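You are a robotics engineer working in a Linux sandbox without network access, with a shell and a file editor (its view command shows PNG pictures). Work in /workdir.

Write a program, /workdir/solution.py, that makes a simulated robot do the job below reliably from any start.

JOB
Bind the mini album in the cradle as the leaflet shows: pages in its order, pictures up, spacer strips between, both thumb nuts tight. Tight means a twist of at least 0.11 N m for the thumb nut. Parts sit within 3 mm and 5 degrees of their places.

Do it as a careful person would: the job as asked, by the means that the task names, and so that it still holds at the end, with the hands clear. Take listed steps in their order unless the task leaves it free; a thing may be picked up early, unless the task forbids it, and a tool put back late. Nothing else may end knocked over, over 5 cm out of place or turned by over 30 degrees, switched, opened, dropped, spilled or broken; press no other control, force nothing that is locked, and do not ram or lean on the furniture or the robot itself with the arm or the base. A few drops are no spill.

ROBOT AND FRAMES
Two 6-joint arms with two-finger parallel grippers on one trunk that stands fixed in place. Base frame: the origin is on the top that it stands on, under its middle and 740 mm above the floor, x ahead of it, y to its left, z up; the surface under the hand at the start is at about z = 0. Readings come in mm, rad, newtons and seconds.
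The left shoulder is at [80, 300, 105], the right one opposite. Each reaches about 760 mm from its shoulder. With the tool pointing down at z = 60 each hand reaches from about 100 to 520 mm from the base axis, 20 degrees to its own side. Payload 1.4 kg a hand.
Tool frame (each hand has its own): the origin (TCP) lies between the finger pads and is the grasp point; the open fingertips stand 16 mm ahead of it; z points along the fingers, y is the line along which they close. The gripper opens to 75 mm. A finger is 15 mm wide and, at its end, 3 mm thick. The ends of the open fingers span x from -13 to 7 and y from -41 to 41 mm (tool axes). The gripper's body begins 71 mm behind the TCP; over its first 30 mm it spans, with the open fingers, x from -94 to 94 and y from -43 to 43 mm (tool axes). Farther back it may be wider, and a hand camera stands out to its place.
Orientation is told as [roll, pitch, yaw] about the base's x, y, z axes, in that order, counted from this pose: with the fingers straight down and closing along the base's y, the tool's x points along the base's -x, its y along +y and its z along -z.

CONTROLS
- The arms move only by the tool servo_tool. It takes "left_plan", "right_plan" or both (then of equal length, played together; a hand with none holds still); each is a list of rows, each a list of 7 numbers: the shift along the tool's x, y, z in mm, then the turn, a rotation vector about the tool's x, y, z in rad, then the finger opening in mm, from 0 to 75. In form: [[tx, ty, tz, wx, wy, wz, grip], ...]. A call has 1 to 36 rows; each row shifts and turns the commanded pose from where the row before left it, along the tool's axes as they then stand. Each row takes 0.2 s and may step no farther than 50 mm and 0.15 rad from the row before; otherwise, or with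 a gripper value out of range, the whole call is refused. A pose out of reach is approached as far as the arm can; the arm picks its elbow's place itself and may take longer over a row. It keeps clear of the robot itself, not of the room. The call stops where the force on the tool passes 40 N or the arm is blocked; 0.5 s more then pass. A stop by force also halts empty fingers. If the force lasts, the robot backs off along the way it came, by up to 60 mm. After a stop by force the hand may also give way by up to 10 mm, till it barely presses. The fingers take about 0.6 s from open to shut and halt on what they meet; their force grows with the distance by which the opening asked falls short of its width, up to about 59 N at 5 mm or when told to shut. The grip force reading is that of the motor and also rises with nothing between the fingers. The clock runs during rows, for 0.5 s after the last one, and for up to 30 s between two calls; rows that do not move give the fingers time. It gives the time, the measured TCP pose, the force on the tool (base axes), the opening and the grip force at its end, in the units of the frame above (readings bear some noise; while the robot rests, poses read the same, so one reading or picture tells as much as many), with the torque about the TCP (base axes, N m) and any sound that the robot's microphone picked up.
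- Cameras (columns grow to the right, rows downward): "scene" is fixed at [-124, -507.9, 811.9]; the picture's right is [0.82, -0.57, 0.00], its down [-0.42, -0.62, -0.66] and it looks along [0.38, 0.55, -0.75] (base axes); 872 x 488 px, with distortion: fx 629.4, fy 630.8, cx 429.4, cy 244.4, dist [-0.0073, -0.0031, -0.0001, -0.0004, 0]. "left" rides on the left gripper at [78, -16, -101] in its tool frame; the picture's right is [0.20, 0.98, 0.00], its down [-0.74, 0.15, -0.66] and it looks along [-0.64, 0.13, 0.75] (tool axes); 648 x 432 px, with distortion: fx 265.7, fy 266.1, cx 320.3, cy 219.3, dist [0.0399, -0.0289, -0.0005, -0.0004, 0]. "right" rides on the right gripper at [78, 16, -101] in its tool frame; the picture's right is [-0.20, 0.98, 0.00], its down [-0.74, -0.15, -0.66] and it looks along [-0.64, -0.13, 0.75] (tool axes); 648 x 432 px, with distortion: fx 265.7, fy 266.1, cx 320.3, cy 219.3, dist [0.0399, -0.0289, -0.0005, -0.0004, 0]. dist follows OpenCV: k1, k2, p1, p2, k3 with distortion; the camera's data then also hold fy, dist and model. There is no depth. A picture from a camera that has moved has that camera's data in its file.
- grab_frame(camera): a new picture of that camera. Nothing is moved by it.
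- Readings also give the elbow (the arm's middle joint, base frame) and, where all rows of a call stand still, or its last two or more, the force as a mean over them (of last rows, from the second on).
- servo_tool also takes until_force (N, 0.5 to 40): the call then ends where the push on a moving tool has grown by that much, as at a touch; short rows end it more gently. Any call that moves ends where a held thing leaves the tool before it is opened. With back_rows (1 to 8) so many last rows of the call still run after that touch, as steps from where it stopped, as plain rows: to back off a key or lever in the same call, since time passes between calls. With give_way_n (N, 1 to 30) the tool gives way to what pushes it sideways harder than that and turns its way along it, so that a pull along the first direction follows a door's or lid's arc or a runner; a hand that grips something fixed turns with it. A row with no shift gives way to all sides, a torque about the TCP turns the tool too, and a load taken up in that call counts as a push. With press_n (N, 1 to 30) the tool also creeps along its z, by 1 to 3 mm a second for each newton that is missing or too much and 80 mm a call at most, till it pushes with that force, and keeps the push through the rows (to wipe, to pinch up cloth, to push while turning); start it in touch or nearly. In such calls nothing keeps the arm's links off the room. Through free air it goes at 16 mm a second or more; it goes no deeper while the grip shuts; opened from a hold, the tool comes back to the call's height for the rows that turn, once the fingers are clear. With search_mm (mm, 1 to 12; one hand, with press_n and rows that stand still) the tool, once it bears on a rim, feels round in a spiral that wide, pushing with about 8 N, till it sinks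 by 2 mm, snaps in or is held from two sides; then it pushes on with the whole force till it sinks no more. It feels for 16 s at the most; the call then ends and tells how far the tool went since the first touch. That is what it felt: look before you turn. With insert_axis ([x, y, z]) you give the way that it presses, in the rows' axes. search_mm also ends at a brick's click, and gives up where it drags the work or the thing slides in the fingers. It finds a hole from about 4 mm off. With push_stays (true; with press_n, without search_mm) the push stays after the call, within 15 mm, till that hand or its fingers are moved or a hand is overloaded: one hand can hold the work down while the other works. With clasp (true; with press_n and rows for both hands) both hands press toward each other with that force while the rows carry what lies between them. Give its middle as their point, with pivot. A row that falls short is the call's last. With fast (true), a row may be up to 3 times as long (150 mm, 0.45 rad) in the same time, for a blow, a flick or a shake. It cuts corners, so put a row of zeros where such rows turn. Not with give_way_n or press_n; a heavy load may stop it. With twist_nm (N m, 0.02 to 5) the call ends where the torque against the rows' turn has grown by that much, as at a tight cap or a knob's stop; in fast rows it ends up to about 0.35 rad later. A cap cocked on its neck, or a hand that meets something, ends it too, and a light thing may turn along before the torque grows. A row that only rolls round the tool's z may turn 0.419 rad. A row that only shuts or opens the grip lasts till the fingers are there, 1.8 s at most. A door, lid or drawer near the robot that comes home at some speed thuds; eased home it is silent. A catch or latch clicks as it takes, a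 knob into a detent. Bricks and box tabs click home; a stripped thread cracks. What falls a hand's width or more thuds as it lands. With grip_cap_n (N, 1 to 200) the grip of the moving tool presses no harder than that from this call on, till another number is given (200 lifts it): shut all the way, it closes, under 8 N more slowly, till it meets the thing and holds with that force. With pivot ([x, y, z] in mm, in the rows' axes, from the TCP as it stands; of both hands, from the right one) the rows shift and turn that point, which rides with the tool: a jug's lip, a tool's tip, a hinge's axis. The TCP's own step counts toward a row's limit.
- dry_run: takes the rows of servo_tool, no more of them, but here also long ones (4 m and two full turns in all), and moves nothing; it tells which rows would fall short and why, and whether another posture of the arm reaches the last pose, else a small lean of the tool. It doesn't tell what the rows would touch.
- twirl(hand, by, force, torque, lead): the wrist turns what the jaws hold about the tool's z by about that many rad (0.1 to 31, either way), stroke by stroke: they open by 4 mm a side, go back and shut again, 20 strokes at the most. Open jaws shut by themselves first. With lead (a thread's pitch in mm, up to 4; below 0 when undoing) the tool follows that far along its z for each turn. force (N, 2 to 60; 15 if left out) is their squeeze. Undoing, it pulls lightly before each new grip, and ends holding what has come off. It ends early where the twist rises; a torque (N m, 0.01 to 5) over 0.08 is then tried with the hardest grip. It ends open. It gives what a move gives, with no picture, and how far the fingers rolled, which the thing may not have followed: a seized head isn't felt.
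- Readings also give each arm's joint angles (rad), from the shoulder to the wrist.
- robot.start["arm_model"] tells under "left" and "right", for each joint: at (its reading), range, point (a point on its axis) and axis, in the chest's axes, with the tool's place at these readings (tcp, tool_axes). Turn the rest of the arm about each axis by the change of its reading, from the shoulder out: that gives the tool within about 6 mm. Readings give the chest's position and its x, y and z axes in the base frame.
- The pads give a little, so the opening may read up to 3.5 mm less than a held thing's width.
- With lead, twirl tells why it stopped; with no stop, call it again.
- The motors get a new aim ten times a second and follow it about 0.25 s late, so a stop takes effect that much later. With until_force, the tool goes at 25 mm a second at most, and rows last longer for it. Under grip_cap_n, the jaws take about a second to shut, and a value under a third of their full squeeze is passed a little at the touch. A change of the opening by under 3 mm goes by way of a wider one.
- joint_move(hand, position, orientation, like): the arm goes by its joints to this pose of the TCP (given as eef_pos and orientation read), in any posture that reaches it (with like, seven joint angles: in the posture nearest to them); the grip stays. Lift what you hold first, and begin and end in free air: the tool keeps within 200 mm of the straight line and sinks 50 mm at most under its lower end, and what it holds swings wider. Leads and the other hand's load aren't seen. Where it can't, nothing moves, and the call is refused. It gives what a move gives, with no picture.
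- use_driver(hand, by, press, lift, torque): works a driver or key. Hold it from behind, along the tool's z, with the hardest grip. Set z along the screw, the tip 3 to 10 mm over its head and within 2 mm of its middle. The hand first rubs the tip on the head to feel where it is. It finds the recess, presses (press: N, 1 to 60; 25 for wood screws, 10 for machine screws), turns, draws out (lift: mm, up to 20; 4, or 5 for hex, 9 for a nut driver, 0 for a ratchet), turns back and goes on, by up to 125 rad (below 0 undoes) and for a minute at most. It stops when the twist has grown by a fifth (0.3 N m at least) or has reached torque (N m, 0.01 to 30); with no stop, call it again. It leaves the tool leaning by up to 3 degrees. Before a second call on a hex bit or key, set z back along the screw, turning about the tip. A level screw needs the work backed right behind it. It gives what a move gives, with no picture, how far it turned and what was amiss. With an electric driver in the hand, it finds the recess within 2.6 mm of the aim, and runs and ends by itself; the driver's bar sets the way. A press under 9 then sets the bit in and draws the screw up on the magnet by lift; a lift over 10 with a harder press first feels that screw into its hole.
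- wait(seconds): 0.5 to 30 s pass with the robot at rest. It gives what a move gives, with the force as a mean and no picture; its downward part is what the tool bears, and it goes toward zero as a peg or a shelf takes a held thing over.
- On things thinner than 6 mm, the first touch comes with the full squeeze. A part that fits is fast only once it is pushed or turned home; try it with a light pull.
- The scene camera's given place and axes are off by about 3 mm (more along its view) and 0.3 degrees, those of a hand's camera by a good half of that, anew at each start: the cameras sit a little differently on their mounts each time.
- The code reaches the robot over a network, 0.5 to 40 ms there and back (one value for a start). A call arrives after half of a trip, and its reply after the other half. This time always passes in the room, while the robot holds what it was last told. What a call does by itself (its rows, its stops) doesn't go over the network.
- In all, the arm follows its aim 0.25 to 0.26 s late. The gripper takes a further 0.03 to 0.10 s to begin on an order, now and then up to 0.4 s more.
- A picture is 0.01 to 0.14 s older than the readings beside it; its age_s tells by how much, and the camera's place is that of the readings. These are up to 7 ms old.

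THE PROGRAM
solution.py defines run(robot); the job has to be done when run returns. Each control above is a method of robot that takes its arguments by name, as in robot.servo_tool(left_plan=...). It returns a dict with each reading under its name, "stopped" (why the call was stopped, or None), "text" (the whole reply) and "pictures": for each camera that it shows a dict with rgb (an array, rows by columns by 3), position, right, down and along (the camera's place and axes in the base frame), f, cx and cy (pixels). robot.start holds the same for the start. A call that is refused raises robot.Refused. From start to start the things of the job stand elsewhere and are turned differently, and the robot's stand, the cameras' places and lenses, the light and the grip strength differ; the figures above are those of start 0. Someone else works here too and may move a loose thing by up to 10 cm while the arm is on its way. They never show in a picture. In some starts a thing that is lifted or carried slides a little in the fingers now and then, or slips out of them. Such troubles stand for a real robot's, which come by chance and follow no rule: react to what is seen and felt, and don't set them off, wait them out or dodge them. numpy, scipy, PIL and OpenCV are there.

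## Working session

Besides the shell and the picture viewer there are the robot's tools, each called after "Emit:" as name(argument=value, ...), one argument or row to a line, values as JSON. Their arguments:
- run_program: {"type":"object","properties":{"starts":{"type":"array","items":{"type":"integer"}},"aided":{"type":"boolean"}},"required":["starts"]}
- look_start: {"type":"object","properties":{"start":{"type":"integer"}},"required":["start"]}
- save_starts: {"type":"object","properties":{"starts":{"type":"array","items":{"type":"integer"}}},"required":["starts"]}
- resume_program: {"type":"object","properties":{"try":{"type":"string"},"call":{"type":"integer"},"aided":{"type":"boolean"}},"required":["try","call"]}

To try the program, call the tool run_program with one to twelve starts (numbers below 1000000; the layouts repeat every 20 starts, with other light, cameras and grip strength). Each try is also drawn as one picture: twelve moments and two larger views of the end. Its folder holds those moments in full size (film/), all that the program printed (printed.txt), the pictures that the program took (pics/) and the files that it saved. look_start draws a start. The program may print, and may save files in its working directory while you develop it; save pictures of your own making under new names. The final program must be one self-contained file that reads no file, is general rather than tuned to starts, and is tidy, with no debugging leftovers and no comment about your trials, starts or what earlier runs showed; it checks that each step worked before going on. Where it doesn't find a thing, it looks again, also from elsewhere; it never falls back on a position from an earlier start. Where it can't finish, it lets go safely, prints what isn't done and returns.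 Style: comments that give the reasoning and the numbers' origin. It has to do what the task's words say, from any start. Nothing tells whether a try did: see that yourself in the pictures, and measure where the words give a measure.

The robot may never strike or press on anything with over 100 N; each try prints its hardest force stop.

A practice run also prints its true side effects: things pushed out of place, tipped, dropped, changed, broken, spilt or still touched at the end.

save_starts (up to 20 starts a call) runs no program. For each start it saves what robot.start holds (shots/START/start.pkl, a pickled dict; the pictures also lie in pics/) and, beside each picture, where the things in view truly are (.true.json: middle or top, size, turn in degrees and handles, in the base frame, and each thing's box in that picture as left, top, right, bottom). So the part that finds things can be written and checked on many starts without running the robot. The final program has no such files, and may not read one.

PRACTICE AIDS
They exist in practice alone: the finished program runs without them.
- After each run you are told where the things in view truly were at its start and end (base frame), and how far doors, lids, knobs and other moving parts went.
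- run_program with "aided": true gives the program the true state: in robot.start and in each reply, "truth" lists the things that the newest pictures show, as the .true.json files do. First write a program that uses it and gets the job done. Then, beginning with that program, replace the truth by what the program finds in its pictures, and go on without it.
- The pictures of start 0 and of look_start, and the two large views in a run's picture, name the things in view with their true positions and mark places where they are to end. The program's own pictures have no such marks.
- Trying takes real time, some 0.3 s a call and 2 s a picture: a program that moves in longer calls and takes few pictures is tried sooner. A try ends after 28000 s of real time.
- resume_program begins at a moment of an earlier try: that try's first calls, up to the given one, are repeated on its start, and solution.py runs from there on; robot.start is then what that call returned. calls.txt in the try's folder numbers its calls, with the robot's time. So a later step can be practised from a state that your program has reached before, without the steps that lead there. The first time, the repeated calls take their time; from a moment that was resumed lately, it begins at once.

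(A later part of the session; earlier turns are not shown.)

View /tmp/a18.png

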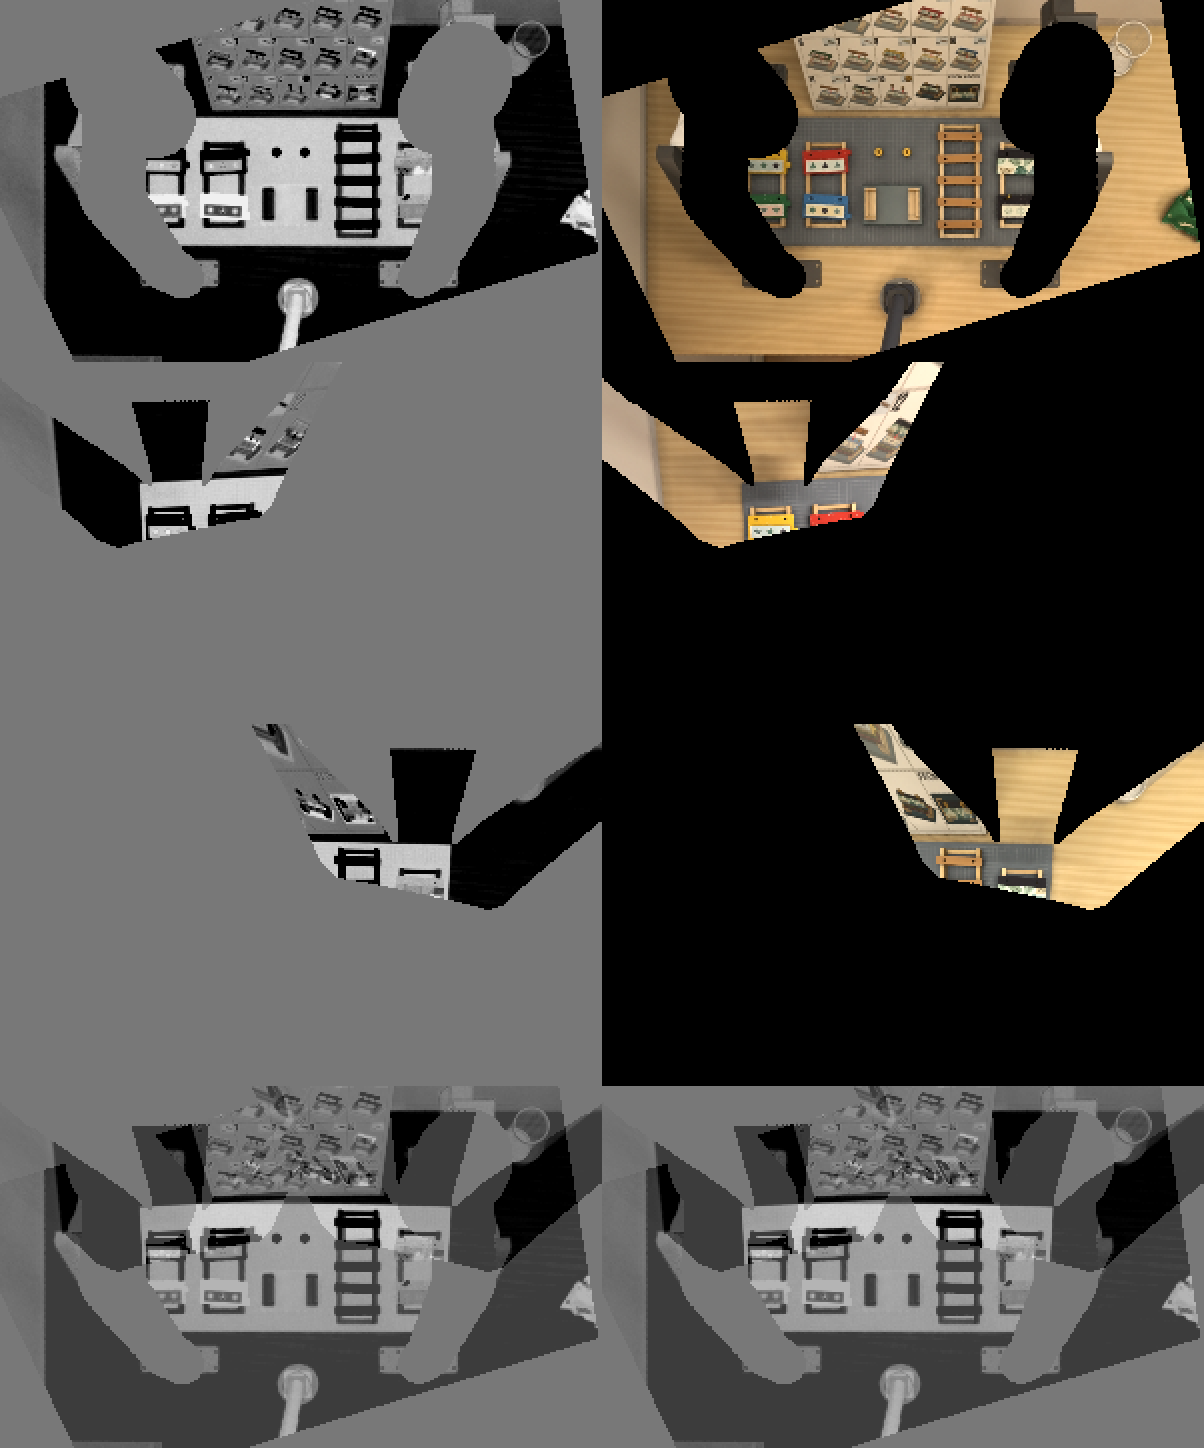

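Emit:
save_starts(
  starts=[300,301,302,303,304,305,306,307,308,309,310,311,312,313,314,315,316,317,318,319],
)

```text
shots/300: start.pkl, pics/000_scene.true.json, pics/000_right.true.json, pics/000_left.true.json
shots/301: start.pkl, pics/000_scene.true.json, pics/000_right.true.json, pics/000_left.true.json
shots/302: start.pkl, pics/000_scene.true.json, pics/000_right.true.json, pics/000_left.true.json
shots/303: start.pkl, pics/000_scene.true.json, pics/000_right.true.json, pics/000_left.true.json
shots/304: start.pkl, pics/000_scene.true.json, pics/000_right.true.json, pics/000_left.true.json
shots/305: start.pkl, pics/000_scene.true.json, pics/000_right.true.json, pics/000_left.true.json
shots/306: start.pkl, pics/000_scene.true.json, pics/000_right.true.json, pics/000_left.true.json
shots/307: start.pkl, pics/000_scene.true.json, pics/000_right.true.json, pics/000_left.true.json
shots/308: start.pkl, pics/000_scene.true.json, pics/000_right.true.json, pics/000_left.true.json
shots/309: start.pkl, pics/000_scene.true.json, pics/000_right.true.json, pics/000_left.true.json
shots/310: start.pkl, pics/000_scene.true.json, pics/000_right.true.json, pics/000_left.true.json
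shots/311: start.pkl, pics/000_scene.true.json, pics/000_right.true.json, pics/000_left.true.json
shots/312: start.pkl, pics/000_scene.true.json, pics/000_right.true.json, pics/000_left.true.json
shots/313: start.pkl, pics/000_scene.true.json, pics/000_right.true.json, pics/000_left.true.json
shots/314: start.pkl, pics/000_scene.true.json, pics/000_right.true.json, pics/000_left.true.json
shots/315: start.pkl, pics/000_scene.true.json, pics/000_right.true.json, pics/000_left.true.json
shots/316: start.pkl, pics/000_scene.true.json, pics/000_right.true.json, pics/000_left.true.json
shots/317: start.pkl, pics/000_scene.true.json, pics/000_right.true.json, pics/000_left.true.json
shots/318: start.pkl, pics/000_scene.true.json, pics/000_right.true.json, pics/000_left.true.json
shots/319: start.pkl, pics/000_scene.true.json, pics/000_right.true.json, pics/000_left.true.json
```

Emit:
save_starts(
  starts=[320,321,322,323,324,325,326,327,328,329,330,331,332,333,334,335,336,337,338,339],
)

```text
shots/320: start.pkl, pics/000_scene.true.json, pics/000_right.true.json, pics/000_left.true.json
shots/321: start.pkl, pics/000_scene.true.json, pics/000_right.true.json, pics/000_left.true.json
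shots/322: start.pkl, pics/000_scene.true.json, pics/000_right.true.json, pics/000_left.true.json
shots/323: start.pkl, pics/000_scene.true.json, pics/000_right.true.json, pics/000_left.true.json
shots/324: start.pkl, pics/000_scene.true.json, pics/000_right.true.json, pics/000_left.true.json
shots/325: start.pkl, pics/000_scene.true.json, pics/000_right.true.json, pics/000_left.true.json
shots/326: start.pkl, pics/000_scene.true.json, pics/000_right.true.json, pics/000_left.true.json
shots/327: start.pkl, pics/000_scene.true.json, pics/000_right.true.json, pics/000_left.true.json
shots/328: start.pkl, pics/000_scene.true.json, pics/000_right.true.json, pics/000_left.true.json
shots/329: start.pkl, pics/000_scene.true.json, pics/000_right.true.json, pics/000_left.true.json
shots/330: start.pkl, pics/000_scene.true.json, pics/000_right.true.json, pics/000_left.true.json
shots/331: start.pkl, pics/000_scene.true.json, pics/000_right.true.json, pics/000_left.true.json
shots/332: start.pkl, pics/000_scene.true.json, pics/000_right.true.json, pics/000_left.true.json
shots/333: start.pkl, pics/000_scene.true.json, pics/000_right.true.json, pics/000_left.true.json
shots/334: start.pkl, pics/000_scene.true.json, pics/000_right.true.json, pics/000_left.true.json
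shots/335: start.pkl, pics/000_scene.true.json, pics/000_right.true.json, pics/000_left.true.json
shots/336: start.pkl, pics/000_scene.true.json, pics/000_right.true.json, pics/000_left.true.json
shots/337: start.pkl, pics/000_scene.true.json, pics/000_right.true.json, pics/000_left.true.json
shots/338: start.pkl, pics/000_scene.true.json, pics/000_right.true.json, pics/000_left.true.json
shots/339: start.pkl, pics/000_scene.true.json, pics/000_right.true.json, pics/000_left.true.json
```

Emit:
save_starts(
  starts=[340,341,342,343,344,345,346,347,348,349,350,351,352,353,354,355,356,357,358,359],
)

```text
shots/340: start.pkl, pics/000_scene.true.json, pics/000_right.true.json, pics/000_left.true.json
shots/341: start.pkl, pics/000_scene.true.json, pics/000_right.true.json, pics/000_left.true.json
shots/342: start.pkl, pics/000_scene.true.json, pics/000_right.true.json, pics/000_left.true.json
shots/343: start.pkl, pics/000_scene.true.json, pics/000_right.true.json, pics/000_left.true.json
shots/344: start.pkl, pics/000_scene.true.json, pics/000_right.true.json, pics/000_left.true.json
shots/345: start.pkl, pics/000_scene.true.json, pics/000_right.true.json, pics/000_left.true.json
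shots/346: start.pkl, pics/000_scene.true.json, pics/000_right.true.json, pics/000_left.true.json
shots/347: start.pkl, pics/000_scene.true.json, pics/000_right.true.json, pics/000_left.true.json
shots/348: start.pkl, pics/000_scene.true.json, pics/000_right.true.json, pics/000_left.true.json
shots/349: start.pkl, pics/000_scene.true.json, pics/000_right.true.json, pics/000_left.true.json
shots/350: start.pkl, pics/000_scene.true.json, pics/000_right.true.json, pics/000_left.true.json
shots/351: start.pkl, pics/000_scene.true.json, pics/000_right.true.json, pics/000_left.true.json
shots/352: start.pkl, pics/000_scene.true.json, pics/000_right.true.json, pics/000_left.true.json
shots/353: start.pkl, pics/000_scene.true.json, pics/000_right.true.json, pics/000_left.true.json
shots/354: start.pkl, pics/000_scene.true.json, pics/000_right.true.json, pics/000_left.true.json
shots/355: start.pkl, pics/000_scene.true.json, pics/000_right.true.json, pics/000_left.true.json
shots/356: start.pkl, pics/000_scene.true.json, pics/000_right.true.json, pics/000_left.true.json
shots/357: start.pkl, pics/000_scene.true.json, pics/000_right.true.json, pics/000_left.true.json
shots/358: start.pkl, pics/000_scene.true.json, pics/000_right.true.json, pics/000_left.true.json
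shots/359: start.pkl, pics/000_scene.true.json, pics/000_right.true.json, pics/000_left.true.json
```

Emit:
save_starts(
  starts=[360,361,362,363,364,365,366,367,368,369,370,371,372,373,374,375,376,377,378,379],
)

```text
shots/360: start.pkl, pics/000_scene.true.json, pics/000_right.true.json, pics/000_left.true.json
shots/361: start.pkl, pics/000_scene.true.json, pics/000_right.true.json, pics/000_left.true.json
shots/362: start.pkl, pics/000_scene.true.json, pics/000_right.true.json, pics/000_left.true.json
shots/363: start.pkl, pics/000_scene.true.json, pics/000_right.true.json, pics/000_left.true.json
shots/364: start.pkl, pics/000_scene.true.json, pics/000_right.true.json, pics/000_left.true.json
shots/365: start.pkl, pics/000_scene.true.json, pics/000_right.true.json, pics/000_left.true.json
shots/366: start.pkl, pics/000_scene.true.json, pics/000_right.true.json, pics/000_left.true.json
shots/367: start.pkl, pics/000_scene.true.json, pics/000_right.true.json, pics/000_left.true.json
shots/368: start.pkl, pics/000_scene.true.json, pics/000_right.true.json, pics/000_left.true.json
shots/369: start.pkl, pics/000_scene.true.json, pics/000_right.true.json, pics/000_left.true.json
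shots/370: start.pkl, pics/000_scene.true.json, pics/000_right.true.json, pics/000_left.true.json
shots/371: start.pkl, pics/000_scene.true.json, pics/000_right.true.json, pics/000_left.true.json
shots/372: start.pkl, pics/000_scene.true.json, pics/000_right.true.json, pics/000_left.true.json
shots/373: start.pkl, pics/000_scene.true.json, pics/000_right.true.json, pics/000_left.true.json
shots/374: start.pkl, pics/000_scene.true.json, pics/000_right.true.json, pics/000_left.true.json
shots/375: start.pkl, pics/000_scene.true.json, pics/000_right.true.json, pics/000_left.true.json
shots/376: start.pkl, pics/000_scene.true.json, pics/000_right.true.json, pics/000_left.true.json
shots/377: start.pkl, pics/000_scene.true.json, pics/000_right.true.json, pics/000_left.true.json
shots/378: start.pkl, pics/000_scene.true.json, pics/000_right.true.json, pics/000_left.true.json
shots/379: start.pkl, pics/000_scene.true.json, pics/000_right.true.json, pics/000_left.true.json
```

```bash
cd /workdir; cat dev/t9.py
```

```text
from lib import *
import json,os,time
class Mock:
    def __init__(s,start): s.start=start
    def grab_frame(s,camera): return s.start
def truth(n):
    d=json.load(open(f'/workdir/shots/{n}/pics/000_scene.true.json')); t=d['things'] if isinstance(d,dict) else d
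    P=[]
    for f in ('scene','left','right'):
        d=json.load(open(f'/workdir/shots/{n}/pics/000_{f}.true.json')); P+=d['things'] if isinstance(d,dict) else d
    r=[x['centre'] for x in P if x['name']=='drying rest' and x['centre'][1]<-200]
    return np.array(r[0][:2])+(10,315)
if __name__=='__main__':
  ims=[]
  for n in sorted(map(int,os.listdir('/workdir/shots'))):
    st=pickle.load(open(f'/workdir/shots/{n}/start.pkl','rb')); rb=Mock(st); arms=[Arm(rb,h) for h in('left','right')]
    sc=View(st['pictures']['scene']); hs=[]
    for a in arms:
        a.mask_in(sc); v=View(st['pictures'][a.name]); v.free=a.free_pixels(v); hs.append(v)
    r=find_mat(sc,hs); t=truth(n)
    print(n,t,(r.pose[:2,3]-t).round(),'%.1f'%np.degrees(yaw_of(r.pose)),'%.2f'%r.share,r.count,flush=True)
    if n in(43,100,102,103,107,109): ims.append(u8(sc.rgb*(0.4+0.6*sc.free[...,None])))
  mont(ims,'/workdir/pics/t14.png',3,0.55,False)
```

```bash
cd /workdir && ls && ls src dev dev/keep && cat src/30_mat.py && cat dev/t10.py && cat dev/t9.py
```

```text
build.py
dev
pics
runs
shots
solution.py
src
start0
dev:
base.py
cr.py
cr2.py
cr3.py
cr4.py
cradle_data.py
data0.py
drop0.py
drop1.py
early.py
fing.py
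friction0.py
friction1.py
friction2.py
geo.py
grid.py
grip1.py
hooks.py
id1.py
id2.py
id3.py
id4.py
id5.py
ident0.py
ident1.py
keep
kin0.py
layers.py
lib.py
loc0.pkl
loc18.pkl
margins.py
mont.py
moved.py
nut0.py
nutdim.py
plan_eval.py
plot.py
resume0.py
resume1.py
run0.py
slides.py
stats.py
survey0.py
t1.py
t10.py
t11.py
t12.py
t13.py
t14.py
t15.py
t16.py
t17.py
t18.py
t19.py
t2.py
t20.py
t21.py
t22.py
t23.py
t23v.py
t24.py
t25.py
t26.py
t27.py
t3.py
t30.py
t31.py
t32.py
t33.py
t4.py
t5.py
t6.py
t7.py
t8.py
t9.py
twist0.py
twist1.py
v.py
vis0.py

dev/keep:
final_053.py
src_048
src_049
src_052
src_053
src_ctx8_start
src_ctx9_start

src:
00_head.py
10_geometry.py
20_view.py
30_mat.py
40_edges.py
50_arm.py
60_things.py
65_leaflet.py
70_job.py
80_run.py
# ---------------------------------------------------------------------------
# The cutting mat. Its printed grid tells where a hand's camera truly is.
# ---------------------------------------------------------------------------

MAT_HALF = np.array([160.0, 390.0])  # the mat measures 320 x 780 x 8 mm
MAT_TOP = 8.0
GRID, BOLD_EVERY = 10.0, 5           # a line every 10 mm; bold ones run through the middle


def mat_edges(eye):
    return rectangle(-MAT_HALF[0], MAT_HALF[0], -MAT_HALF[1], MAT_HALF[1], 0, polarity=1)[::2]


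def find_mat(scene, hands):
    """The mat's pose: a blue-grey rectangle on yellow wood.

    The arms may hide both its ends from the scene camera, but then their own cameras see them.
    """
    cell, blue = 5.0, 0.0
    for view in (scene, *hands):
        colours, seen, points = view.plan(shift(300, 0, MAT_TOP), 450, 750, cell)
        ratio = np.log((colours[..., 2].clip(0) + 8) / (colours[..., 0].clip(0) + 8))
        # The mat is bluer than the wood by about 0.7, and the wood fills at least half of each view.
        blue = blue + (ratio - np.percentile(ratio[seen], 25) - 0.35).clip(-0.3, 0.3) * seen
    x, y = np.meshgrid(np.arange(-70, 71) * cell, np.arange(-92, 93) * cell, indexing="ij")
    best, guess = -np.inf, None
    for yaw in np.radians(np.arange(-20, 21, 2)):
        c, s = np.cos(yaw), np.sin(yaw)
        beyond = np.maximum(np.abs(c * x + s * y) - MAT_HALF[0], np.abs(c * y - s * x) - MAT_HALF[1])
        rim = np.where(np.abs(beyond) < 20, -np.sign(beyond), 0).astype(np.float32)
        score = cv2.filter2D(np.float32(blue), -1, rim, borderType=cv2.BORDER_CONSTANT)
        at = np.unravel_index(score.argmax(), score.shape)
        if score[at] > best:
            best, guess = score[at], level(*points[at], yaw)
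    result = fit(mat_edges, [scene], guess, (10, 10, 0.01, 1e-5, 1e-5, 0.03), reaches=(12, 9, 6, 4, 3))
    return result.pose if result.share > 0.3 else None


def settle_mat(mat, view):
    """The bold lines repeat every 50 mm; the mat's outline in a hand's picture tells which one is the middle."""
    def edges_met(pose):
        result = fit(mat_edges, [view], pose, (1, 1, 0.01, 1e-5, 1e-5, 1e-5), reaches=(3, 2))
        return result.share * result.count

    steps = np.array([0, -1, 1]) * GRID * BOLD_EVERY
    return max((mat @ shift(x, y) for x, y in product(steps, steps)), key=edges_met)


class GridLines:
    """The thin bright lines in a hand's picture, and the camera pose that puts them on the grid."""

    def __init__(self, view, guess):
        """guess: the camera's pose in the mat's frame, good to some 8 degrees."""
        self.focal = view.focal[0]
        self.grey = np.log(view.rgb.mean(2) + 8)
        uv, across = self.ridge_points(view.free)
        way = view.rays(uv) @ guess[:3, :3].T
        spot = guess[:3, 3] + way * (guess[2, 3] / np.maximum(-way[:, 2], 1e-6))[:, None]
        # Beyond 330 mm the lines run together.
        near = np.all(np.abs(spot[:, :2]) < MAT_HALF + 30, 1) & (np.linalg.norm(spot - guess[:3, 3], axis=1) < 330)
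        self.uv, across = uv[near], across[near]
        if len(self.uv) >= 500:
            self.ray = view.rays(self.uv)
            self.ray_across = view.rays(self.uv + across)
            self.ray_along = view.rays(self.uv + across[:, ::-1] * (-1, 1))

    def ridge_points(self, free):
        """Middles of bright lines, to a fraction of a pixel, and the directions across them."""
        gx, gy, xx, xy, yy = (ndimage.gaussian_filter(self.grey, 0.9, order=order)
                              for order in ((0, 1), (1, 0), (0, 2), (1, 1), (2, 0)))
        mean, spread = (xx + yy) / 2, np.hypot((xx - yy) / 2, xy)
        bend = spread - mean
        angle = 0.5 * np.arctan2(2 * xy, xx - yy) + np.pi / 2
        nx, ny = np.cos(angle), np.sin(angle)
        offset = (gx * nx + gy * ny) / np.maximum(bend, 1e-6)
        step = ndimage.gaussian_gradient_magnitude(self.grey, 2.0)  # large beside a thing's edge
        ridge = ((np.abs(offset) * np.maximum(np.abs(nx), np.abs(ny)) <= 0.5) & (bend > 0.012)
                 & (np.abs(mean + spread) < 0.5 * bend) & (step < 0.03) & (free > 0))
        v, u = np.nonzero(ridge)
        across = np.c_[nx[ridge], ny[ridge]]
        return np.c_[u, v] + offset[ridge][:, None] * across, across

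    def straight_lines(self):
        """Hough transform: the normal, middle ray and point count of each line; each point's line."""
        flat = self.ray[:, :2] * self.focal
        tangent = unit((self.ray_along - self.ray)[:, :2])
        angles, span = 540, 600
        normals = np.c_[np.cos(np.arange(angles) * np.pi / angles), np.sin(np.arange(angles) * np.pi / angles)]
        own = np.round(np.arctan2(tangent[:, 0], -tangent[:, 1]) / np.pi * angles).astype(int)
        tried = (own[:, None] + np.arange(-24, 25)) % angles  # a point's own direction is good to 8 degrees
        rho = np.round((normals[tried] * flat[:, None]).sum(2)).astype(int).clip(-span, span - 1) + span
        votes = np.bincount((tried * 2 * span + rho).ravel(), minlength=angles * 2 * span)
        votes = cv2.GaussianBlur(votes.reshape(angles, -1).astype(np.float32), (0, 0), 0.6)
        peaks = np.argwhere((votes == cv2.dilate(votes, np.ones((13, 5), np.uint8))) & (votes > 10))
        label, lines = np.full(len(flat), -1), []
        for angle, distance in sorted(peaks, key=lambda p: -votes[p[0], p[1]])[:150]:
            normal, distance = normals[angle], distance - span
            near = np.flatnonzero((label < 0) & (np.abs(flat @ normal - distance) < 4)
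                                  & (np.abs(tangent @ normal) < 0.2))
            for tolerance in (1.2, 0.8, 0.6):
                members = near[np.abs(flat[near] @ normal - distance) < tolerance]
                if len(members) < 18:
                    break
                middle = flat[members].mean(0)
                normal = np.linalg.eigh(np.cov((flat[members] - middle).T))[1][:, 0]
                distance = middle @ normal
            else:
                label[members] = len(lines)
                lines.append(np.r_[unit(np.r_[normal, -distance / self.focal]),
                                   unit(np.r_[middle, self.focal]), len(members)])
        return np.reshape(lines, (-1, 7)), label

    def rough_pose(self, guess):
        """The turn from the lines' vanishing points, then height and place from their spacing."""
        lines, label = self.straight_lines()
        if len(lines) < 6:
            return guess
        rotation, index = guess[:3, :3], np.arange(len(lines))
        for scale in (0.1, 0.07, 0.05, 0.03, 0.02, 0.015, 0.01, 0.007, 0.005, 0.005):
            normal, middle = lines[:, :3] @ rotation.T, lines[:, 3:6] @ rotation.T
            lever = np.sqrt(1 - middle[:, :2] ** 2)
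            runs_along = np.abs(normal[:, :2] / lever).argmin(1)
            error = (normal[:, :2] / lever)[index, runs_along]
            jacobian = np.cross(normal, np.eye(3)[runs_along]) / lever[index, runs_along][:, None]
            weight = lines[:, 6] / (1 + (error / scale) ** 2) ** 2
            rotation = turn(-np.linalg.solve((jacobian * weight[:, None]).T @ jacobian + 1e-3 * np.eye(3),
                                             jacobian.T @ (weight * error))) @ rotation
        way = self.ray @ rotation.T
        run = way[:, :2] / np.maximum(-way[:, 2:], 1e-3)
        weight = ((label >= 0) & (np.abs(error) < 0.015)[label]) / (1 + (run ** 2).sum(1))
        heights = guess[2, 3] + np.arange(-20, 20, 0.25)
        waves = []
        for axis in (0, 1):
            use = (runs_along[label] != axis) & (weight > 0)
            waves.append(np.exp(2j * np.pi / GRID * heights[:, None] * run[use, axis]) @ weight[use])
        best = np.abs(waves).sum(0).argmax()
        phase = -np.angle(np.array(waves)[:, best]) * GRID / (2 * np.pi)
        return frame(rotation, np.r_[guess[:2, 3] + wrap(phase - guess[:2, 3], GRID), heights[best]])

    def refine(self, pose):
        """Least squares on each point's distance from its grid line. Gives None if they do not agree."""
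        index = np.arange(len(self.ray))
        for scale in (2, 2, 1.5, 1, 1, 0.7, 0.5, 0.4, 0.4):
            ways = [ray @ pose[:3, :3].T for ray in (self.ray, self.ray_across, self.ray_along)]
            spot, beside, ahead = (way * (pose[2, 3] / np.maximum(-way[:, 2:], 1e-3)) for way in ways)
            run = np.abs(ahead - spot)[:, :2]
            axis = run.argmin(1)  # the coordinate that stays the same along the line
            pixel = np.abs(beside - spot)[index, axis] + 1e-3
            usable = (run.min(1) < 0.25 * run.max(1)) & (pixel < 1.8)
            place = spot[:, :2] + pose[:2, 3]
            usable &= np.all(np.abs(place) < MAT_HALF - 8, 1)
            error = wrap(place[index, axis], GRID) / pixel
            slope = np.eye(3)[axis]
            slope[:, 2] = spot[index, axis] / pose[2, 3]
            jacobian = np.c_[slope, np.cross(spot, slope)] / pixel[:, None]
            weight = usable / (1 + (error / scale) ** 2) ** 2
            pose = moved(pose, -np.linalg.solve((jacobian * weight[:, None]).T @ jacobian + 1e-3 * np.eye(6),
                                                jacobian.T @ (weight * error)))
        self.on_line = usable & (np.abs(error) < 0.6)
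        self.axis, self.pixel = axis, pixel
        self.line = np.round(place[index, axis] / GRID).astype(int)
        # By chance about one point in ten lies on a line; with the right pose, most of both families do.
        agree = all(np.sum(self.on_line & (axis == a)) > max(200, 0.45 * np.sum(usable & (axis == a))) for a in (0, 1))
        return pose if agree else None

    def bold_evidence(self):
        """For each axis: how much more ink the lines of each number modulo five hold than the others."""
        ink = ndimage.gaussian_filter(self.grey, 1.2) - ndimage.gaussian_filter(self.grey, 2.5)
        ink = ndimage.map_coordinates(ink, self.uv.T[::-1], order=1) * self.pixel
        table = np.zeros((2, BOLD_EVERY))
        for axis, number in np.ndindex(table.shape):
            use = self.on_line & (self.axis == axis) & (self.line % BOLD_EVERY == number)
            table[axis, number] = np.median(ink[use]) if use.sum() > 20 else np.nan
        return np.nan_to_num(table / np.nanmedian(table, axis=1, keepdims=True) - 1)


def locate_camera(view, mat, guess, doubt):
    """The camera's true pose, or None. doubt: how many mm the guessed place may be off.

    guess(rotation) gives the expected pose, given the camera's true rotation or None.
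    """
    start = inverse(mat) @ guess(None)
    lines = GridLines(view, start)
    if len(lines.uv) < 500:
        return None
    pose = lines.refine(start) if doubt < 3 else None
    if pose is None:
        pose = lines.refine(lines.rough_pose(start))
    if pose is None:
        return None
    # The grid repeats, so the place is known but for whole lines: weigh bold lines against the guess.
    expected = (inverse(mat) @ guess((mat @ pose)[:3, :3]))[:2, 3]
    for axis, evidence in enumerate(lines.bold_evidence()):
        steps = np.arange(-3, 4)
        miss = pose[axis, 3] - steps * GRID - expected[axis]
        odds = 15 * evidence[steps % BOLD_EVERY].clip(0, 0.5) - 0.5 * (miss / doubt) ** 2
        pose[axis, 3] -= GRID * steps[odds.argmax()]
    view.mat_colour = np.median(view.colours(lines.uv[lines.on_line][None] + (2.5, 2.5))[0], axis=0) + 3
    return mat @ pose
from t9 import *
for n in sorted(map(int,os.listdir('/workdir/shots')))[int(sys.argv[1])::2]:
    st=pickle.load(open(f'/workdir/shots/{n}/start.pkl','rb')); rb=Mock(st); j=Job(rb); j.find_mat(); t=truth(n) if n%20!=2 else np.array([290,-80])
    print(n,(j.mat[:2,3]-t).round(),'%.1f'%np.degrees(yaw_of(j.mat)),[(a.pose-a.read_pose())[:3,3].round().astype(int).tolist() if a.sightings else None for a in j.arms],flush=True)
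from lib import *
import json,os,time
class Mock:
    def __init__(s,start): s.start=start
    def grab_frame(s,camera): return s.start
def truth(n):
    d=json.load(open(f'/workdir/shots/{n}/pics/000_scene.true.json')); t=d['things'] if isinstance(d,dict) else d
    P=[]
    for f in ('scene','left','right'):
        d=json.load(open(f'/workdir/shots/{n}/pics/000_{f}.true.json')); P+=d['things'] if isinstance(d,dict) else d
    r=[x['centre'] for x in P if x['name']=='drying rest' and x['centre'][1]<-200]
    return np.array(r[0][:2])+(10,315)
if __name__=='__main__':
  ims=[]
  for n in sorted(map(int,os.listdir('/workdir/shots'))):
    st=pickle.load(open(f'/workdir/shots/{n}/start.pkl','rb')); rb=Mock(st); arms=[Arm(rb,h) for h in('left','right')]
    sc=View(st['pictures']['scene']); hs=[]
    for a in arms:
        a.mask_in(sc); v=View(st['pictures'][a.name]); v.free=a.free_pixels(v); hs.append(v)
    r=find_mat(sc,hs); t=truth(n)
    print(n,t,(r.pose[:2,3]-t).round(),'%.1f'%np.degrees(yaw_of(r.pose)),'%.2f'%r.share,r.count,flush=True)
    if n in(43,100,102,103,107,109): ims.append(u8(sc.rgb*(0.4+0.6*sc.free[...,None])))
  mont(ims,'/workdir/pics/t14.png',3,0.55,False)
```

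```bash
cd /workdir && md5sum solution.py dev/keep/final_053.py && diff -r src dev/keep/src_053; wc -l src/*
```

```text
1e059b9bc4e827d0e5ad24d7a73d5d02  solution.py
1e059b9bc4e827d0e5ad24d7a73d5d02  dev/keep/final_053.py
diff -r src/40_edges.py dev/keep/src_053/40_edges.py
45,49d44
< def slant(rows, eye):
<     """How far the eye stands outward of each sample, as a share of its height."""
<     return ((eye - rows[:, :3]) * rows[:, 6:9]).sum(1) / eye[2]
< 
< 
diff -r src/60_things.py dev/keep/src_053/60_things.py
47d46
<     good_share = 0.75                  # below this, there may be a better fit nearby
133,134c132,133
<         slants = slant(board, eye)
<         return np.vstack([board[(slants < 0) | (slants > 0.4)], self.hole_rims()])
---
>         slant = ((eye - board[:, :3]) * board[:, 6:9]).sum(1) / eye[2]
>         return np.vstack([board[(slant < 0) | (slant > 0.4)], self.hole_rims()])
141,142d139
<     # From close up, reflections on the posts spoil up to a third of its samples.
<     least_share, least_held_share, least_sought_share = 0.55, 0.55, 0.7
189c186
<     half, thick, height = (75.1, 50.2), 10.0, 30.0
---
>     half, thick, height = (74.5, 50.8), 10.0, 30.0
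191d187
<     good_share = 1.0  # shifted by a wall's thickness, up to 85 % of its samples still meet an edge
200,207c196,197
<         """The edges of base and walls; their bevels make the walls look half a millimetre lower.
< 
<         The base is rounded: its near edges show 1 mm farther in, and at a grazing angle they are vague.
<         """
<         base = rectangle(-self.half[0], self.half[0], -self.half[1], self.half[1], self.thick, weight=0.1)
<         slants = slant(base, eye)
<         base[slants > 0, :3] -= base[slants > 0, 6:9]
<         rows = [base[(slants < -0.15) | (slants > 0.25)]]
---
>         """The edges of base and walls; their bevels make the walls look half a millimetre lower."""
>         rows = [rectangle(-self.half[0], self.half[0], -self.half[1], self.half[1], 10, weight=0.1)]
313c303
< def fit_around(thing, views, guess, leeway, boxes=(), enough=None):
---
> def fit_around(thing, views, guess, leeway, boxes=(), enough=0.75):
319c309
<     if best.share < (enough or thing.good_share):
---
>     if best.share < enough:
   21 src/00_head.py
   77 src/10_geometry.py
   61 src/20_view.py
  199 src/30_mat.py
  142 src/40_edges.py
  336 src/50_arm.py
  370 src/60_things.py
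   41 src/65_leaflet.py
  634 src/70_job.py
   11 src/80_run.py
 1892 total
```

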